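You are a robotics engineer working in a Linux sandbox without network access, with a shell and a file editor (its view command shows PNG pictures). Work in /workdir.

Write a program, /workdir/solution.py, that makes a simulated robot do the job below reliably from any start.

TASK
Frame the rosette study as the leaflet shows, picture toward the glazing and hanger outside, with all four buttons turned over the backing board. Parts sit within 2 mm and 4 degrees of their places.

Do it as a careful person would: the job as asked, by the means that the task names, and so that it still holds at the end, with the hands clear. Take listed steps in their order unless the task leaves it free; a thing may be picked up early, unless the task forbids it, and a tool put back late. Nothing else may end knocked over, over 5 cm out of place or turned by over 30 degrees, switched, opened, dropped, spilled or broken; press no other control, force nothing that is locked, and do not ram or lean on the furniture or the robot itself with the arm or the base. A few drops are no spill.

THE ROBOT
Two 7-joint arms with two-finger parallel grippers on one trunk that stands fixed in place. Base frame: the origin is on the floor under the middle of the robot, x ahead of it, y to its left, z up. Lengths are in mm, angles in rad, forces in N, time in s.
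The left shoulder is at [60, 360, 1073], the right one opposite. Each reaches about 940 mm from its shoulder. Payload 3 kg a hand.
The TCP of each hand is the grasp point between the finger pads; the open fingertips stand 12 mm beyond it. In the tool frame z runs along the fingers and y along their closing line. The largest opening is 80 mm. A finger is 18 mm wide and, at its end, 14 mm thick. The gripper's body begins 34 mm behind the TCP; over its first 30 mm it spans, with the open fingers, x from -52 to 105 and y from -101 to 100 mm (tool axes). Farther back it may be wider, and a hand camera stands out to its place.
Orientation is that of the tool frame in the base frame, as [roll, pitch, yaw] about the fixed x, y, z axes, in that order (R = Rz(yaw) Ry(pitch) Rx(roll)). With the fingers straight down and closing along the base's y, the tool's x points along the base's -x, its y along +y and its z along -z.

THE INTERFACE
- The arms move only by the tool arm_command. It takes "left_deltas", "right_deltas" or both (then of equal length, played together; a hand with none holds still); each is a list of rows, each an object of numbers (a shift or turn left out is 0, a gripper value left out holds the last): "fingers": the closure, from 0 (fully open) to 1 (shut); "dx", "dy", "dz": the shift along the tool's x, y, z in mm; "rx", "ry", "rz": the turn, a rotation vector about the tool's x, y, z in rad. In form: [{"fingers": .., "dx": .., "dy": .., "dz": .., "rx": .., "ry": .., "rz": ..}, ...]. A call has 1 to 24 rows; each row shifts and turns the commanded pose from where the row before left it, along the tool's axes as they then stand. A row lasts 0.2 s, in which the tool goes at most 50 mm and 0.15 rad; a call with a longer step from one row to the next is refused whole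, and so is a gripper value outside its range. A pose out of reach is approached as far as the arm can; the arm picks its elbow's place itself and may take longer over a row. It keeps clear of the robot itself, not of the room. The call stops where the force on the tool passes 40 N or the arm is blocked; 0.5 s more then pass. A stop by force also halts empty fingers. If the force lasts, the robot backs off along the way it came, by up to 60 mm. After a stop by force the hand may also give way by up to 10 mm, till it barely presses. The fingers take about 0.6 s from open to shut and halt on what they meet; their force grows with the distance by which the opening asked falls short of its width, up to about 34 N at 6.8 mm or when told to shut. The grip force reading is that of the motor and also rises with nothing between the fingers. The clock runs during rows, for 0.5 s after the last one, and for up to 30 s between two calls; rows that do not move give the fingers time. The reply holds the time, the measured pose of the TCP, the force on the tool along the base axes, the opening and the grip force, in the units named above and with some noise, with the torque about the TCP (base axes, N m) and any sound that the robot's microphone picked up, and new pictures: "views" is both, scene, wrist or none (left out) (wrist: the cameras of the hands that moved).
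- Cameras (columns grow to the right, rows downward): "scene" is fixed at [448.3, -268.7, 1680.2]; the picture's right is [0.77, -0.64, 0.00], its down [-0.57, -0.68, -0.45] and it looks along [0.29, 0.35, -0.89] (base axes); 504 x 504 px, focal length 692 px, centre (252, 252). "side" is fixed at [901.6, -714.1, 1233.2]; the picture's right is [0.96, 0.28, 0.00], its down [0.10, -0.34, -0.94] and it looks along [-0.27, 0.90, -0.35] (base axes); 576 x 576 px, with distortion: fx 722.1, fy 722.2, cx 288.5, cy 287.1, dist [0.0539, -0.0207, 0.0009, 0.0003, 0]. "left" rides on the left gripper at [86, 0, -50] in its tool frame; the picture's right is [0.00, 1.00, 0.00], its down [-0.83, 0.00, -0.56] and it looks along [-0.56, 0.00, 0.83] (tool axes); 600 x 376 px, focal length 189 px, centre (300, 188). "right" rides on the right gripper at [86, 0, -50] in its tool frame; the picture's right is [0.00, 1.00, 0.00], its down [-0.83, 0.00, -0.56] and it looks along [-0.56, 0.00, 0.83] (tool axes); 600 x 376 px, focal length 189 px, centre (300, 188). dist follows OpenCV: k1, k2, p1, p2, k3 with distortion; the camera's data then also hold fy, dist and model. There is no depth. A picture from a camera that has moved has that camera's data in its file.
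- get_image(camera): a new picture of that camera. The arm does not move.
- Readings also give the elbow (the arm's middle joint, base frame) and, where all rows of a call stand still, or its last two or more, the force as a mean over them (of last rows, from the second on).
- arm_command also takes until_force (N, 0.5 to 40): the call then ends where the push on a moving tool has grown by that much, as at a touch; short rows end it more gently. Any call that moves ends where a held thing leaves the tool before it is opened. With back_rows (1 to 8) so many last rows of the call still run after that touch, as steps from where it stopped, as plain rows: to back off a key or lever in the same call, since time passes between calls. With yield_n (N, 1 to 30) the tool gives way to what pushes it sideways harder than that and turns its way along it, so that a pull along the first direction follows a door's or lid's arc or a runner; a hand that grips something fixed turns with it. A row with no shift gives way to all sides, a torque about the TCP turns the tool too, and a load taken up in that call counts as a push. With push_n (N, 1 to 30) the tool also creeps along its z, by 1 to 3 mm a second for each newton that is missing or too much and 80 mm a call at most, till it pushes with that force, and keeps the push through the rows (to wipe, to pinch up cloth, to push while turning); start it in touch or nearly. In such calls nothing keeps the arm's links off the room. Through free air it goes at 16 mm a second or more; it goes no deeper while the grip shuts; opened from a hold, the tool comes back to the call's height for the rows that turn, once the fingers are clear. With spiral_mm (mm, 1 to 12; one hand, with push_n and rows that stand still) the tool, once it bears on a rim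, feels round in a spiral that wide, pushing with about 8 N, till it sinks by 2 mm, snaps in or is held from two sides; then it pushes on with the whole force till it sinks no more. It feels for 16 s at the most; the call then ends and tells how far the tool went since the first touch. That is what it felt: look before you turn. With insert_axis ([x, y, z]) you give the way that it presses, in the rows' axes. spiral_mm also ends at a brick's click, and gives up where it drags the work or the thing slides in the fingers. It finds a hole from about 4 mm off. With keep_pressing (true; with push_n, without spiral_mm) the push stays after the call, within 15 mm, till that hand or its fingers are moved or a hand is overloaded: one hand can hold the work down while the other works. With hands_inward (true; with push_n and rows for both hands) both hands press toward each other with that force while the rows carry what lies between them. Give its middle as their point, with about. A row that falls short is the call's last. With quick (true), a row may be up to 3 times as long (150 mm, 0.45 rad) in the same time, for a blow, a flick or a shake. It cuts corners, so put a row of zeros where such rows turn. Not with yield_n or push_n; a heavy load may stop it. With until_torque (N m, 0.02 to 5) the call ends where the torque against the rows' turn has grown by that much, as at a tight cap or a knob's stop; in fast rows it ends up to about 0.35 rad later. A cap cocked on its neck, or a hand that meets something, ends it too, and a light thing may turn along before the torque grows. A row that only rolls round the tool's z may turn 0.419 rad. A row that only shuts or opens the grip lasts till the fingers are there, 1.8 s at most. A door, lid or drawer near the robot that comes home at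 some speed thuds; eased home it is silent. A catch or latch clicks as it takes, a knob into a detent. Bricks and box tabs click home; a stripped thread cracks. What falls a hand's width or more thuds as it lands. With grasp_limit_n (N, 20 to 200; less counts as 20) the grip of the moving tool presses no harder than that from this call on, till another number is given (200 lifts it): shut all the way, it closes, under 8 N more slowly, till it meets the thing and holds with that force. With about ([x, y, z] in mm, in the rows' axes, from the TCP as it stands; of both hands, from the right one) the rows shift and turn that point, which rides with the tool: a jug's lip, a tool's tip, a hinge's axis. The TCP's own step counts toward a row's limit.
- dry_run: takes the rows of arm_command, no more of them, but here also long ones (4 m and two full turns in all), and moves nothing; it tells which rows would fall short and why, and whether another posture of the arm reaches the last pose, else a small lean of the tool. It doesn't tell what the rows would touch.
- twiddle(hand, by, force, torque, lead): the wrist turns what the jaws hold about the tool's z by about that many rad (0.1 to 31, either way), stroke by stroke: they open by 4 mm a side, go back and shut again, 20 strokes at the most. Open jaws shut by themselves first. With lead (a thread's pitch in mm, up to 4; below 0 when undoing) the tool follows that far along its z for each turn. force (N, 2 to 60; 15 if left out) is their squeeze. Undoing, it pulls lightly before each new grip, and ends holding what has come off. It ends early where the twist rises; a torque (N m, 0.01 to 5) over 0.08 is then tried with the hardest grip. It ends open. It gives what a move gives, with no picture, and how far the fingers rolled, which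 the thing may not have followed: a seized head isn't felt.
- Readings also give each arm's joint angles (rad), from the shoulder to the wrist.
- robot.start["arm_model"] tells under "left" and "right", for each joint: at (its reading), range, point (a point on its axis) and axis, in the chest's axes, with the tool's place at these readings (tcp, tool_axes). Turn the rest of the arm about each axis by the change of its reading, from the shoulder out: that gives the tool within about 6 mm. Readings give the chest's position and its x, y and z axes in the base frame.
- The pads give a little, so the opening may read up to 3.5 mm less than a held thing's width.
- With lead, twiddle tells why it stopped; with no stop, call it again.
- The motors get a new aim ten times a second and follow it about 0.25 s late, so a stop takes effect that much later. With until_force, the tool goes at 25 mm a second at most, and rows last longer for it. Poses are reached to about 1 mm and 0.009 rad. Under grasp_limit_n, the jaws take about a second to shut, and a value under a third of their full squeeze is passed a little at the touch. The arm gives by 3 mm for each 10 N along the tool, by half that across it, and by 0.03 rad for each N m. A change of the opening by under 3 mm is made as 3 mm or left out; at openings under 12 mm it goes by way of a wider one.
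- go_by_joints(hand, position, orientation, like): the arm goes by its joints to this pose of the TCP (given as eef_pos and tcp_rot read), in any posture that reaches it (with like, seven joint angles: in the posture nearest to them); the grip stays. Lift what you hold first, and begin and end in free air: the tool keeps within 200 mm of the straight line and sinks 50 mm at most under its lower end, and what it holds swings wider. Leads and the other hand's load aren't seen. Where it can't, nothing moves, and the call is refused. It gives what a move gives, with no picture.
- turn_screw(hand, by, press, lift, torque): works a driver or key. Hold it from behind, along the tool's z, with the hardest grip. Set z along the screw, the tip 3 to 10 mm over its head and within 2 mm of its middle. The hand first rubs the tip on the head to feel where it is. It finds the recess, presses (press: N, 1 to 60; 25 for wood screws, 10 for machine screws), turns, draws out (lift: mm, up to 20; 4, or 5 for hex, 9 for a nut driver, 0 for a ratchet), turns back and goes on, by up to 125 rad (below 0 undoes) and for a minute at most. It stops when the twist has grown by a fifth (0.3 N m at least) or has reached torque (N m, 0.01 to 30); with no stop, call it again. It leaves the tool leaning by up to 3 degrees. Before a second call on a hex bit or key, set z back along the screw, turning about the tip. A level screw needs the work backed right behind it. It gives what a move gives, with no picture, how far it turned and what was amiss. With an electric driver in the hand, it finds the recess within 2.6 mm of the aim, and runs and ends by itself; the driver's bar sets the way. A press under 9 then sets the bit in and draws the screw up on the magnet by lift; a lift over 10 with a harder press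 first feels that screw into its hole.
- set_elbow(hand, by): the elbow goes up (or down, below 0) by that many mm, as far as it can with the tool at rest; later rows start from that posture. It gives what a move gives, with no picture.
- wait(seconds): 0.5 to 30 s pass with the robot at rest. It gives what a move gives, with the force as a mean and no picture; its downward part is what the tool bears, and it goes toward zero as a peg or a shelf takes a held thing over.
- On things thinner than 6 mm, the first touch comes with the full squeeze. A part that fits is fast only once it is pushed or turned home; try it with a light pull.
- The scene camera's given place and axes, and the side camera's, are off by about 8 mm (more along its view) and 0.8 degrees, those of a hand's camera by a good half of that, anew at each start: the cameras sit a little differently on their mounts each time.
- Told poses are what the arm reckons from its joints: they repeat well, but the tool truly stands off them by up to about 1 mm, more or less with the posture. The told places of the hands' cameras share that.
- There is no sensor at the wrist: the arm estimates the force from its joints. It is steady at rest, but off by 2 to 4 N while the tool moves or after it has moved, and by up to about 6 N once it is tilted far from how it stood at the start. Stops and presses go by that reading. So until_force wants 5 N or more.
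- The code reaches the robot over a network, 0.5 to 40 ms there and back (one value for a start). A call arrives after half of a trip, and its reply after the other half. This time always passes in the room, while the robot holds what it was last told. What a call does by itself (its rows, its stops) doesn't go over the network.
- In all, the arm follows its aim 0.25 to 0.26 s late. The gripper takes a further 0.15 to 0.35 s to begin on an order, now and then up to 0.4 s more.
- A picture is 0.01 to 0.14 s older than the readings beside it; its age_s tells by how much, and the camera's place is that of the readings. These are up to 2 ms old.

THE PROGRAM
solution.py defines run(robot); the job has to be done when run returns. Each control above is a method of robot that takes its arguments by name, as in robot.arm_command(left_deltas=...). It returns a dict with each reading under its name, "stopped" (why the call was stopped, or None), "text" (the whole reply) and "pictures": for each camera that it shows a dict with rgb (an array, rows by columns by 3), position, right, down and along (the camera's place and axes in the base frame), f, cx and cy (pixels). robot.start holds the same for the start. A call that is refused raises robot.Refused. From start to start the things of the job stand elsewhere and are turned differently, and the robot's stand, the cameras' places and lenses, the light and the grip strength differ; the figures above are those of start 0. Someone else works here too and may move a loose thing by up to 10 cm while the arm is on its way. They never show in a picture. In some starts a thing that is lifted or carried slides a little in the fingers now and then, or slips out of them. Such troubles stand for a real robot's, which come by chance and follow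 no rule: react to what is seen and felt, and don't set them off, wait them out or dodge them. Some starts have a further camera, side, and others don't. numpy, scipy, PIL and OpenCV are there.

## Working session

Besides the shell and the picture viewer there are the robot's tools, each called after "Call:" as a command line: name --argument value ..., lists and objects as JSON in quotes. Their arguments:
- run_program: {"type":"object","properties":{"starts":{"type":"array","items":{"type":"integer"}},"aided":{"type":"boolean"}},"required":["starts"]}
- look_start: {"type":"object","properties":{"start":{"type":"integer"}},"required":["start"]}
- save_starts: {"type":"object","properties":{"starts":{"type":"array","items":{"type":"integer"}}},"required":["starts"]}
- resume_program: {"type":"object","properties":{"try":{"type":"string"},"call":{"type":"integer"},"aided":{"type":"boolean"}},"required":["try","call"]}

Start 0 reads:
time: 0.0
left_eef_pos: [551.1, 260.0, 1075.8]
left_tcp_rot: [-3.141, 0.0, -3.14]
left_contact_force: [0.0, 0.0, 0.0]
left_ft_torque: [0.0, 0.0, 0.0]
left_opening: 80.0
left_finger_force: 0.0
left_joint angles: [0.105, -0.14, 0.093, 2.218, 0.014, 1.063, 0.19]
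left_elbow: [95.9, 348.8, 1396.9]
right_eef_pos: [610.8, -305.8, 1023.8]
right_tcp_rot: [3.141, 0.0, 3.142]
right_contact_force: [0.0, 0.0, 0.0]
right_ft_torque: [0.0, 0.0, 0.0]
right_opening: 80.0
right_finger_force: 0.0
right_joint angles: [0.091, 0.066, 0.007, 2.114, 0.0, 0.963, 0.098]
right_elbow: [163.1, -350.0, 1382.9]
chest position: [-0.2, -0.1, 1072.8]
chest axes: [[1.0, 0.0004, 0.0], [-0.0004, 1.0, 0.0], [0.0, 0.0, 1.0]]
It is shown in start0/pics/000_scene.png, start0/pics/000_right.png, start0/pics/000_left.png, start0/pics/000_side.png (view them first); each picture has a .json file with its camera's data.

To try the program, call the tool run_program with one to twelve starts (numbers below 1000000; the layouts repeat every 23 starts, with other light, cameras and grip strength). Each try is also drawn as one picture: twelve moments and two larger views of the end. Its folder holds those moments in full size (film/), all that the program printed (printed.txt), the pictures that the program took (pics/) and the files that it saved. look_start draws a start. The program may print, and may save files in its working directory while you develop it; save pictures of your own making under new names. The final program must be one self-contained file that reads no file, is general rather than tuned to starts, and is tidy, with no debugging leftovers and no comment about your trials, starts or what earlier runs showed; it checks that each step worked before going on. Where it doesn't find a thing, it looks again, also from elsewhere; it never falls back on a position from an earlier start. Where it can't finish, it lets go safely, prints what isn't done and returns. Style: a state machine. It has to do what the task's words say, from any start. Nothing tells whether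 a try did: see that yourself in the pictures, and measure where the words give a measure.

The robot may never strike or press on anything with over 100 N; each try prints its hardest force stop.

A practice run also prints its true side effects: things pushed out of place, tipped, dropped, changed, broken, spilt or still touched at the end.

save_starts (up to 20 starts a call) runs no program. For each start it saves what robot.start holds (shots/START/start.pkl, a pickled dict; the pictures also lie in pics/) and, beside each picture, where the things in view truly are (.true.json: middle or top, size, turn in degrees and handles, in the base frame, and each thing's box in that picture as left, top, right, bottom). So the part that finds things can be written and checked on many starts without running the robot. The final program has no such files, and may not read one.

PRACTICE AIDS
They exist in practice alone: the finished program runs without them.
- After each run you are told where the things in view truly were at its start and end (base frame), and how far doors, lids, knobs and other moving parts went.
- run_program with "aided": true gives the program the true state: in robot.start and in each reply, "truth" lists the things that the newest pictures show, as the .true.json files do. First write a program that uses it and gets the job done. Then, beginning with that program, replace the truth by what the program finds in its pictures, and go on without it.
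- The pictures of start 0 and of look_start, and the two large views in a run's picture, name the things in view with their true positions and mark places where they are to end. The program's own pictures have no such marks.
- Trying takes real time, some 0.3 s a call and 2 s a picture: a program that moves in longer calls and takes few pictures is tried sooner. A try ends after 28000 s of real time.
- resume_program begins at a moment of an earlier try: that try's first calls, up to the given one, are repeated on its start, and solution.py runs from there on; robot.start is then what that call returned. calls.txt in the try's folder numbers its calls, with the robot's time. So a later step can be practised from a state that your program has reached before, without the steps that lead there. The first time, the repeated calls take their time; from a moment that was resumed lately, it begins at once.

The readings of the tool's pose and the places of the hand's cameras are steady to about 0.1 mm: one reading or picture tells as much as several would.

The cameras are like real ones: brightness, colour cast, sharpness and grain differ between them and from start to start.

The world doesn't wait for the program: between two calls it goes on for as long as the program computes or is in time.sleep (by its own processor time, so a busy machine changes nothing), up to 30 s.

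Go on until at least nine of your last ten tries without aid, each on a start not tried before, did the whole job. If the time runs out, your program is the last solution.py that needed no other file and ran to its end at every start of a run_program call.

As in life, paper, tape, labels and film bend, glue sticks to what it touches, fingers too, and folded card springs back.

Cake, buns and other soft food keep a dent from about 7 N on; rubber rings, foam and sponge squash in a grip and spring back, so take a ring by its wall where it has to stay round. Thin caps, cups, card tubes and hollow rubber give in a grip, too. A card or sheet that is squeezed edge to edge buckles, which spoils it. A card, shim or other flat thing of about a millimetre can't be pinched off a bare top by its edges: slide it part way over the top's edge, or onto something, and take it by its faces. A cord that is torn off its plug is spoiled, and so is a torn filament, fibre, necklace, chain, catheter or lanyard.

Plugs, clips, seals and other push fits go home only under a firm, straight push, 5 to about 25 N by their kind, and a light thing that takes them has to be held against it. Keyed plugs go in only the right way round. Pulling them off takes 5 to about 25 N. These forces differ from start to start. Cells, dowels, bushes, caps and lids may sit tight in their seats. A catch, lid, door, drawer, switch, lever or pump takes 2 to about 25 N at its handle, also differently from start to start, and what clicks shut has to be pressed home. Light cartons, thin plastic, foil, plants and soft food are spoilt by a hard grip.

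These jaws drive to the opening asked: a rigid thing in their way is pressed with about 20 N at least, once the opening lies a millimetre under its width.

```bash
cd /workdir; ls -laR . | head -50; cat start0/pics/*.json; nproc; free -g
```

```text
.:
total 16
drwxr-xr-x  4 agent agent 4096 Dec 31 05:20 .
drwxr-xr-x 22 root  root  4096 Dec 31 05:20 ..
drwxr-xr-x  2 agent agent 4096 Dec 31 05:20 pics
drwxr-xr-x  3 agent agent 4096 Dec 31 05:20 start0

./pics:
total 8
drwxr-xr-x 2 agent agent 4096 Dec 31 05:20 .
drwxr-xr-x 4 agent agent 4096 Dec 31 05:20 ..

./start0:
total 12
drwxr-xr-x 3 agent agent 4096 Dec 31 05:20 .
drwxr-xr-x 4 agent agent 4096 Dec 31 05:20 ..
drwxr-xr-x 2 agent agent 4096 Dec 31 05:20 pics

./start0/pics:
total 1560
drwxr-xr-x 2 agent agent   4096 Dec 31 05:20 .
drwxr-xr-x 3 agent agent   4096 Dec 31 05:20 ..
-rw-r--r-- 1 agent agent    191 Jan  1  1970 000_left.json
-rw-r--r-- 1 agent agent 309790 Jan  1  1970 000_left.png
-rw-r--r-- 1 agent agent    193 Jan  1  1970 000_right.json
-rw-r--r-- 1 agent agent 349820 Jan  1  1970 000_right.png
-rw-r--r-- 1 agent agent    197 Jan  1  1970 000_scene.json
-rw-r--r-- 1 agent agent 386485 Jan  1  1970 000_scene.png
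-rw-r--r-- 1 agent agent    273 Jan  1  1970 000_side.json
-rw-r--r-- 1 agent agent 517289 Jan  1  1970 000_side.png
{"position": [466.1, 260.6, 1126.1], "right": [-0.0022, 1.0, 0.0003], "down": [0.827, 0.0017, 0.5622], "along": [0.5622, 0.0015, -0.827], "f": 189.1, "cx": 300.0, "cy": 188.0, "age_s": 0.025}{"position": [524.2, -305.1, 1074.9], "right": [-0.0013, 1.0, 0.0003], "down": [0.8275, 0.0008, 0.5615], "along": [0.5615, 0.001, -0.8275], "f": 189.1, "cx": 300.0, "cy": 188.0, "age_s": 0.035}{"position": [448.3, -268.7, 1680.2], "right": [0.7666, -0.6422, 0.0], "down": [-0.5724, -0.6833, -0.4532], "along": [0.2911, 0.3474, -0.8914], "f": 692.4, "cx": 252.0, "cy": 252.0, "age_s": 0.024}{"position": [901.6, -714.1, 1233.2], "right": [0.9586, 0.2848, 0.0], "down": [0.1008, -0.3393, -0.9353], "along": [-0.2664, 0.8965, -0.354], "f": 722.1, "cx": 288.5, "cy": 287.1, "fy": 722.2, "dist": [0.0539, -0.0207, 0.0009, 0.0003, 0], "model": "radial", "age_s": 0.045}2
               total        used        free      shared  buff/cache   available
Mem:               3           0           3           0           0           3
Swap:              0           0           0
```

View /workdir/start0/pics/000_scene.png

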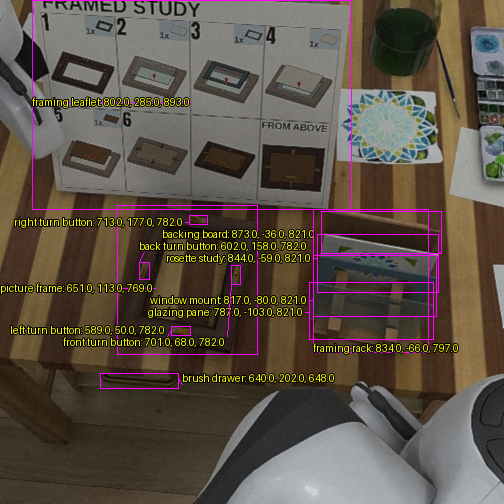

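View /workdir/start0/pics/000_right.png

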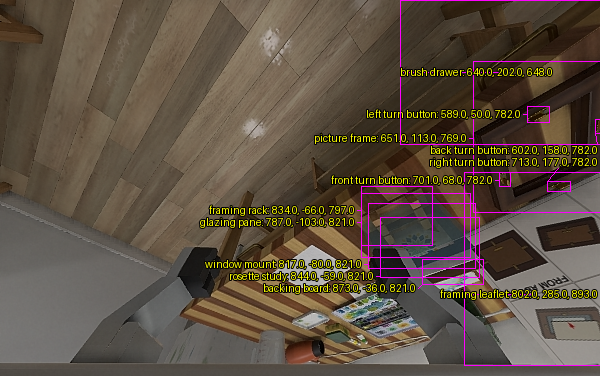

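View /workdir/start0/pics/000_left.png

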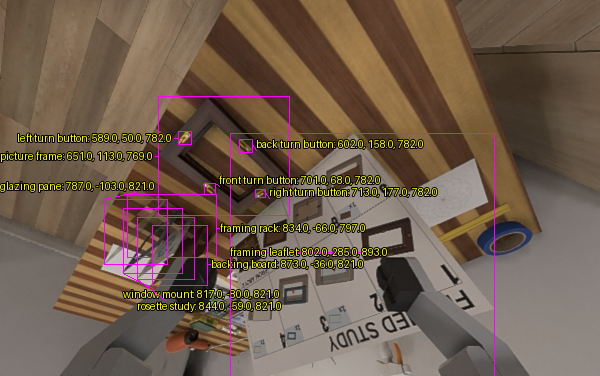

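View /workdir/start0/pics/000_side.png

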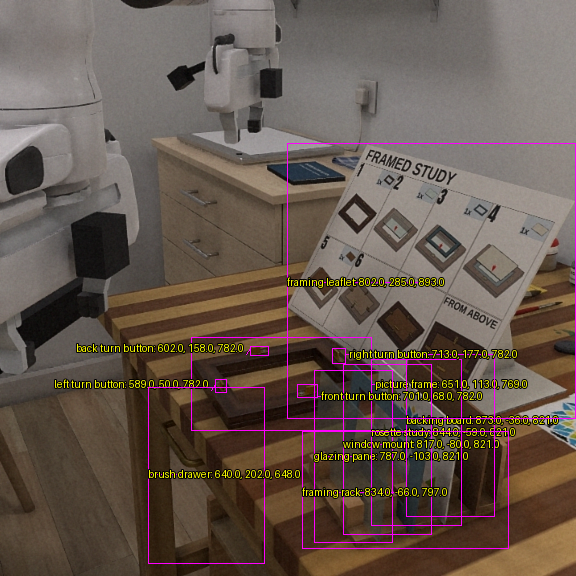

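Call:
save_starts --starts '[0,1,2,3,4,5,6,7,8,9,10,11,12,13,14,15,16,17,18,19]'

```text
shots/0: start.pkl, pics/000_scene.true.json, pics/000_right.true.json, pics/000_left.true.json, pics/000_side.true.json
shots/1: start.pkl, pics/000_scene.true.json, pics/000_right.true.json, pics/000_left.true.json, pics/000_side.true.json
shots/2: start.pkl, pics/000_scene.true.json, pics/000_right.true.json, pics/000_left.true.json, pics/000_side.true.json
shots/3: start.pkl, pics/000_scene.true.json, pics/000_right.true.json, pics/000_left.true.json, pics/000_side.true.json
shots/4: start.pkl, pics/000_scene.true.json, pics/000_right.true.json, pics/000_left.true.json, pics/000_side.true.json
shots/5: start.pkl, pics/000_scene.true.json, pics/000_right.true.json, pics/000_left.true.json, pics/000_side.true.json
shots/6: start.pkl, pics/000_scene.true.json, pics/000_right.true.json, pics/000_left.true.json, pics/000_side.true.json
shots/7: start.pkl, pics/000_scene.true.json, pics/000_right.true.json, pics/000_left.true.json, pics/000_side.true.json
shots/8: start.pkl, pics/000_scene.true.json, pics/000_right.true.json, pics/000_left.true.json, pics/000_side.true.json
shots/9: start.pkl, pics/000_scene.true.json, pics/000_right.true.json, pics/000_left.true.json, pics/000_side.true.json
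shots/10: start.pkl, pics/000_scene.true.json, pics/000_right.true.json, pics/000_left.true.json, pics/000_side.true.json
shots/11: start.pkl, pics/000_scene.true.json, pics/000_right.true.json, pics/000_left.true.json, pics/000_side.true.json
shots/12: start.pkl, pics/000_scene.true.json, pics/000_right.true.json, pics/000_left.true.json, pics/000_side.true.json
shots/13: start.pkl, pics/000_scene.true.json, pics/000_right.true.json, pics/000_left.true.json, pics/000_side.true.json
shots/14: start.pkl, pics/000_scene.true.json, pics/000_right.true.json, pics/000_left.true.json, pics/000_side.true.json
shots/15: start.pkl, pics/000_scene.true.json, pics/000_right.true.json, pics/000_left.true.json, pics/000_side.true.json
shots/16: start.pkl, pics/000_scene.true.json, pics/000_right.true.json, pics/000_left.true.json, pics/000_side.true.json
shots/17: start.pkl, pics/000_scene.true.json, pics/000_right.true.json, pics/000_left.true.json, pics/000_side.true.json
shots/18: start.pkl, pics/000_scene.true.json, pics/000_right.true.json, pics/000_left.true.json, pics/000_side.true.json
shots/19: start.pkl, pics/000_scene.true.json, pics/000_right.true.json, pics/000_left.true.json, pics/000_side.true.json
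```

```bash
cd /workdir; ls -R shots | head -40; cat shots/0/pics/*scene*.true.json; python3 -c "import cv2, scipy, numpy, sys; print(sys.version, cv2.__version__, scipy.__version__, numpy.__version__)"; pip list 2>/dev/null
```

```text
shots:
0
1
10
11
12
13
14
15
16
17
18
19
2
3
4
5
6
7
8
9

shots/0:
pics
start.pkl

shots/0/pics:
000_left.json
000_left.png
000_left.true.json
000_right.json
000_right.png
000_right.true.json
000_scene.json
000_scene.png
000_scene.true.json
000_side.json
000_side.png
000_side.true.json

{"time_s": 0.0, "things": [{"name": "picture frame", "centre": [651.0, 113.0, 769.0], "size": [204.0, 160.0, 18.0], "yaw": 39.0, "tilt": 0, "foot_top_z": [760.0, 778.0], "box": [117, 205, 257, 354]}, {"name": "glazing pane", "centre": [787.0, -103.0, 821.0], "size": [150.0, 106.0, 2.0], "yaw": -52.0, "tilt": 93, "foot_top_z": [768.0, 874.0], "box": [309, 282, 433, 339]}, {"name": "window mount", "centre": [817.0, -80.0, 821.0], "size": [150.0, 106.0, 3.0], "yaw": -52.0, "tilt": 95, "foot_top_z": [768.0, 874.0], "box": [313, 255, 436, 316]}, {"name": "rosette study", "centre": [844.0, -59.0, 821.0], "size": [150.0, 106.0, 2.0], "yaw": -52.0, "tilt": 93, "foot_top_z": [768.0, 874.0], "box": [317, 234, 438, 292]}, {"name": "backing board", "centre": [873.0, -36.0, 821.0], "size": [150.0, 106.0, 5.0], "yaw": -52.0, "tilt": 93, "foot_top_z": [768.0, 874.0], "box": [321, 211, 441, 253]}, {"name": "back turn button", "centre": [602.0, 158.0, 782.0], "moves": "turns", "axis": [0.0, 0.0, 1.0], "pivot": [610.0, 164.0, 778.0], "now": 0.0, "shut_open": [0.0, 90.0], "box": [139, 262, 149, 279]}, {"name": "framing leaflet", "centre": [802.0, 285.0, 893.0], "size": [420.0, 193.0, 265.0], "yaw": -45.0, "tilt": 0, "foot_top_z": [760.0, 1025.0], "box": [32, 0, 351, 209]},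 {"name": "right turn button", "centre": [713.0, 177.0, 782.0], "moves": "turns", "axis": [0.0, 0.0, 1.0], "pivot": [720.0, 169.0, 778.0], "now": 0.0, "shut_open": [0.0, 90.0], "box": [189, 215, 207, 224]}, {"name": "left turn button", "centre": [589.0, 50.0, 782.0], "moves": "turns", "axis": [0.0, 0.0, 1.0], "pivot": [583.0, 58.0, 778.0], "now": 0.0, "shut_open": [0.0, 90.0], "box": [171, 326, 190, 335]}, {"name": "front turn button", "centre": [701.0, 68.0, 782.0], "moves": "turns", "axis": [0.0, 0.0, 1.0], "pivot": [693.0, 62.0, 778.0], "now": 0.0, "shut_open": [0.0, 90.0], "box": [231, 265, 240, 284]}, {"name": "framing rack", "centre": [834.0, -66.0, 797.0], "size": [130.0, 164.0, 75.0], "yaw": -52.0, "tilt": 0, "foot_top_z": [760.0, 835.0], "box": [313, 209, 428, 352]}, {"name": "brush drawer", "centre": [640.0, 202.0, 648.0], "handles": [[508.0, 69.0, 665.0]], "moves": "slides", "axis": [-0.71, -0.71, 0.0], "now": 0.0, "shut_open": [0.0, 300.0], "box": [100, 373, 178, 388]}]}3.13.15 (main, Aug  5 2026, 12:25:43) [GCC 15.3.0] 4.12.0 1.16.1 2.3.5
```

Call:
save_starts --starts '[20,21,22,23,24,25,26,27,28,29,30,31,32,33,34,35,36,37,38,39]'

```text
shots/20: start.pkl, pics/000_scene.true.json, pics/000_right.true.json, pics/000_left.true.json, pics/000_side.true.json
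shots/21: start.pkl, pics/000_scene.true.json, pics/000_right.true.json, pics/000_left.true.json, pics/000_side.true.json
shots/22: start.pkl, pics/000_scene.true.json, pics/000_right.true.json, pics/000_left.true.json, pics/000_side.true.json
shots/23: start.pkl, pics/000_scene.true.json, pics/000_right.true.json, pics/000_left.true.json, pics/000_side.true.json
shots/24: start.pkl, pics/000_scene.true.json, pics/000_right.true.json, pics/000_left.true.json, pics/000_side.true.json
shots/25: start.pkl, pics/000_scene.true.json, pics/000_right.true.json, pics/000_left.true.json, pics/000_side.true.json
shots/26: start.pkl, pics/000_scene.true.json, pics/000_right.true.json, pics/000_left.true.json, pics/000_side.true.json
shots/27: start.pkl, pics/000_scene.true.json, pics/000_right.true.json, pics/000_left.true.json, pics/000_side.true.json
shots/28: start.pkl, pics/000_scene.true.json, pics/000_right.true.json, pics/000_left.true.json, pics/000_side.true.json
shots/29: start.pkl, pics/000_scene.true.json, pics/000_right.true.json, pics/000_left.true.json, pics/000_side.true.json
shots/30: start.pkl, pics/000_scene.true.json, pics/000_right.true.json, pics/000_left.true.json, pics/000_side.true.json
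shots/31: start.pkl, pics/000_scene.true.json, pics/000_right.true.json, pics/000_left.true.json, pics/000_side.true.json
shots/32: start.pkl, pics/000_scene.true.json, pics/000_right.true.json, pics/000_left.true.json, pics/000_side.true.json
shots/33: start.pkl, pics/000_scene.true.json, pics/000_right.true.json, pics/000_left.true.json, pics/000_side.true.json
shots/34: start.pkl, pics/000_scene.true.json, pics/000_right.true.json, pics/000_left.true.json, pics/000_side.true.json
shots/35: start.pkl, pics/000_scene.true.json, pics/000_right.true.json, pics/000_left.true.json, pics/000_side.true.json
shots/36: start.pkl, pics/000_scene.true.json, pics/000_right.true.json, pics/000_left.true.json, pics/000_side.true.json
shots/37: start.pkl, pics/000_scene.true.json, pics/000_right.true.json, pics/000_left.true.json, pics/000_side.true.json
shots/38: start.pkl, pics/000_scene.true.json, pics/000_right.true.json, pics/000_left.true.json, pics/000_side.true.json
shots/39: start.pkl, pics/000_scene.true.json, pics/000_right.true.json, pics/000_left.true.json, pics/000_side.true.json
```

```bash
cd /workdir; mkdir -p v; cat > t.py <<'E'
import pickle, json, numpy as np, cv2
s=pickle.load(open('shots/0/start.pkl','rb'))
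for k,v in s.items():
    if k=='pictures':
        for c,p in v.items(): print(c,{a:(b if a!='rgb' else b.shape) for a,b in p.items()})
    else: print(k,':',v)
for c in ['scene','side','left','right']:
    im=s['pictures'][c]['rgb']
    cv2.imwrite(f'v/s0_{c}.png',cv2.resize(im[...,::-1],None,fx=2.4,fy=2.4,interpolation=cv2.INTER_CUBIC))
E
python3 t.py
```

```text
stopped : None
text : time: 0.0
left_eef_pos: [551.1, 260.0, 1075.8]
left_tcp_rot: [-3.141, 0.0, -3.14]
left_contact_force: [0.0, 0.0, 0.0]
left_ft_torque: [0.0, 0.0, 0.0]
left_opening: 80.0
left_finger_force: 0.0
left_joint angles: [0.105, -0.14, 0.093, 2.218, 0.014, 1.063, 0.19]
left_elbow: [95.9, 348.8, 1396.9]
right_eef_pos: [610.8, -305.8, 1023.8]
right_tcp_rot: [3.141, 0.0, 3.142]
right_contact_force: [0.0, 0.0, 0.0]
right_ft_torque: [0.0, 0.0, 0.0]
right_opening: 80.0
right_finger_force: 0.0
right_joint angles: [0.091, 0.066, 0.007, 2.114, 0.0, 0.963, 0.098]
right_elbow: [163.1, -350.0, 1382.9]
chest position: [-0.2, -0.1, 1072.8]
chest axes: [[1.0, 0.0004, 0.0], [-0.0004, 1.0, 0.0], [0.0, 0.0, 1.0]]
time : 0.0
left_eef_pos : [551.1, 260.0, 1075.8]
left_tcp_rot : [-3.141, 0.0, -3.14]
left_contact_force : [0.0, 0.0, 0.0]
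left_ft_torque : [0.0, 0.0, 0.0]
left_opening : 80.0
left_finger_force : 0.0
left_joint angles : [0.105, -0.14, 0.093, 2.218, 0.014, 1.063, 0.19]
left_elbow : [95.9, 348.8, 1396.9]
right_eef_pos : [610.8, -305.8, 1023.8]
right_tcp_rot : [3.141, 0.0, 3.142]
right_contact_force : [0.0, 0.0, 0.0]
right_ft_torque : [0.0, 0.0, 0.0]
right_opening : 80.0
right_finger_force : 0.0
right_joint angles : [0.091, 0.066, 0.007, 2.114, 0.0, 0.963, 0.098]
right_elbow : [163.1, -350.0, 1382.9]
chest position : [-0.2, -0.1, 1072.8]
chest axes : [[1.0, 0.0004, 0.0], [-0.0004, 1.0, 0.0], [0.0, 0.0, 1.0]]
scene {'position': array([ 448.3, -268.7, 1680.2]), 'right': array([ 0.7666, -0.6422,  0.    ]), 'down': array([-0.5724, -0.6833, -0.4532]), 'along': array([ 0.2911,  0.3474, -0.8914]), 'f': 692.4, 'cx': 252.0, 'cy': 252.0, 'age_s': 0.024, 'rgb': (504, 504, 3)}
right {'position': array([ 524.2, -305.1, 1074.9]), 'right': array([-1.3e-03,  1.0e+00,  3.0e-04]), 'down': array([8.275e-01, 8.000e-04, 5.615e-01]), 'along': array([ 0.5615,  0.001 , -0.8275]), 'f': 189.1, 'cx': 300.0, 'cy': 188.0, 'age_s': 0.035, 'rgb': (376, 600, 3)}
left {'position': array([ 466.1,  260.6, 1126.1]), 'right': array([-2.2e-03,  1.0e+00,  3.0e-04]), 'down': array([0.827 , 0.0017, 0.5622]), 'along': array([ 0.5622,  0.0015, -0.827 ]), 'f': 189.1, 'cx': 300.0, 'cy': 188.0, 'age_s': 0.025, 'rgb': (376, 600, 3)}
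side {'position': array([ 901.6, -714.1, 1233.2]), 'right': array([0.9586, 0.2848, 0.    ]), 'down': array([ 0.1008, -0.3393, -0.9353]), 'along': array([-0.2664,  0.8965, -0.354 ]), 'f': 722.1, 'cx': 288.5, 'cy': 287.1, 'fy': 722.2, 'dist': array([ 0.0539, -0.0207,  0.0009,  0.0003,  0.    ]), 'model': 'radial', 'age_s': 0.045, 'rgb': (576, 576, 3)}
arm_model : {'left': {'at': [0.10507, -0.14015, 0.09285, 2.21814, 0.01484, 1.06256, 0.19042], 'range': [[-2.86234, 2.86234], [-1.72788, 1.72788], [-2.86234, 2.86234], [0.10472, 3.03687], [-2.86234, 2.86234], [-0.57596, 3.12414], [-3.64774, 2.07694]], 'point': [[60.0, 360.0, 0.0], [60.0, 360.0, 0.0], [16.1, 364.6, 312.9], [96.2, 348.5, 324.4], [464.9, 276.4, 209.7], [464.9, 276.4, 209.7], [551.3, 259.8, 102.7]], 'axis': [[0.0, 0.0, -1.0], [0.1049, 0.9945, 0.0], [0.1388, -0.0146, -0.9902], [0.1958, 0.9806, 0.0129], [-0.8581, 0.1649, 0.4863], [0.1887, 0.982, 0.0], [-0.0004, 0.0001, 1.0]], 'slides': [False, False, False, False, False, False, False], 'tcp': [551.4, 259.8, 2.7], 'tool_axes': [[-1.0, -0.0006, -0.0004], [-0.0006, 1.0, -0.0001], [0.0004, -0.0001, -1.0]]}, 'right': {'at': [0.09146, 0.06615, 0.00611, 2.11342, -0.0007, 0.96272, 0.09826], 'range': [[-2.86234, 2.86234], [-1.72788, 1.72788], [-2.86234, 2.86234], [0.10472, 3.03687], [-2.86234, 2.86234], [-0.57596, 3.12414], [-3.64774, 2.07694]], 'point': [[60.0, -360.0, 0.0], [60.0, -360.0, 0.0], [80.8, -358.1, 315.3], [162.7, -350.1, 309.9], [523.2, -314.7, 157.9], [523.2, -314.7, 157.9], [610.7, -306.1, 50.9]], 'axis': [[0.0, 0.0, 1.0], [-0.0914, 0.9958, 0.0], [0.0658, 0.006, 0.9978], [-0.0975, 0.9952, 0.0004], [0.8164, 0.0802, -0.5719], [-0.0979, 0.9952, -0.0002], [-0.0006, -0.0003, -1.0]], 'slides': [False, False, False, False, False, False, False], 'tcp': [610.6, -306.1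, -49.1], 'tool_axes': [[-1.0, 0.0002, 0.0006], [0.0002, 1.0, -0.0003], [-0.0006, -0.0003, -1.0]]}}
```

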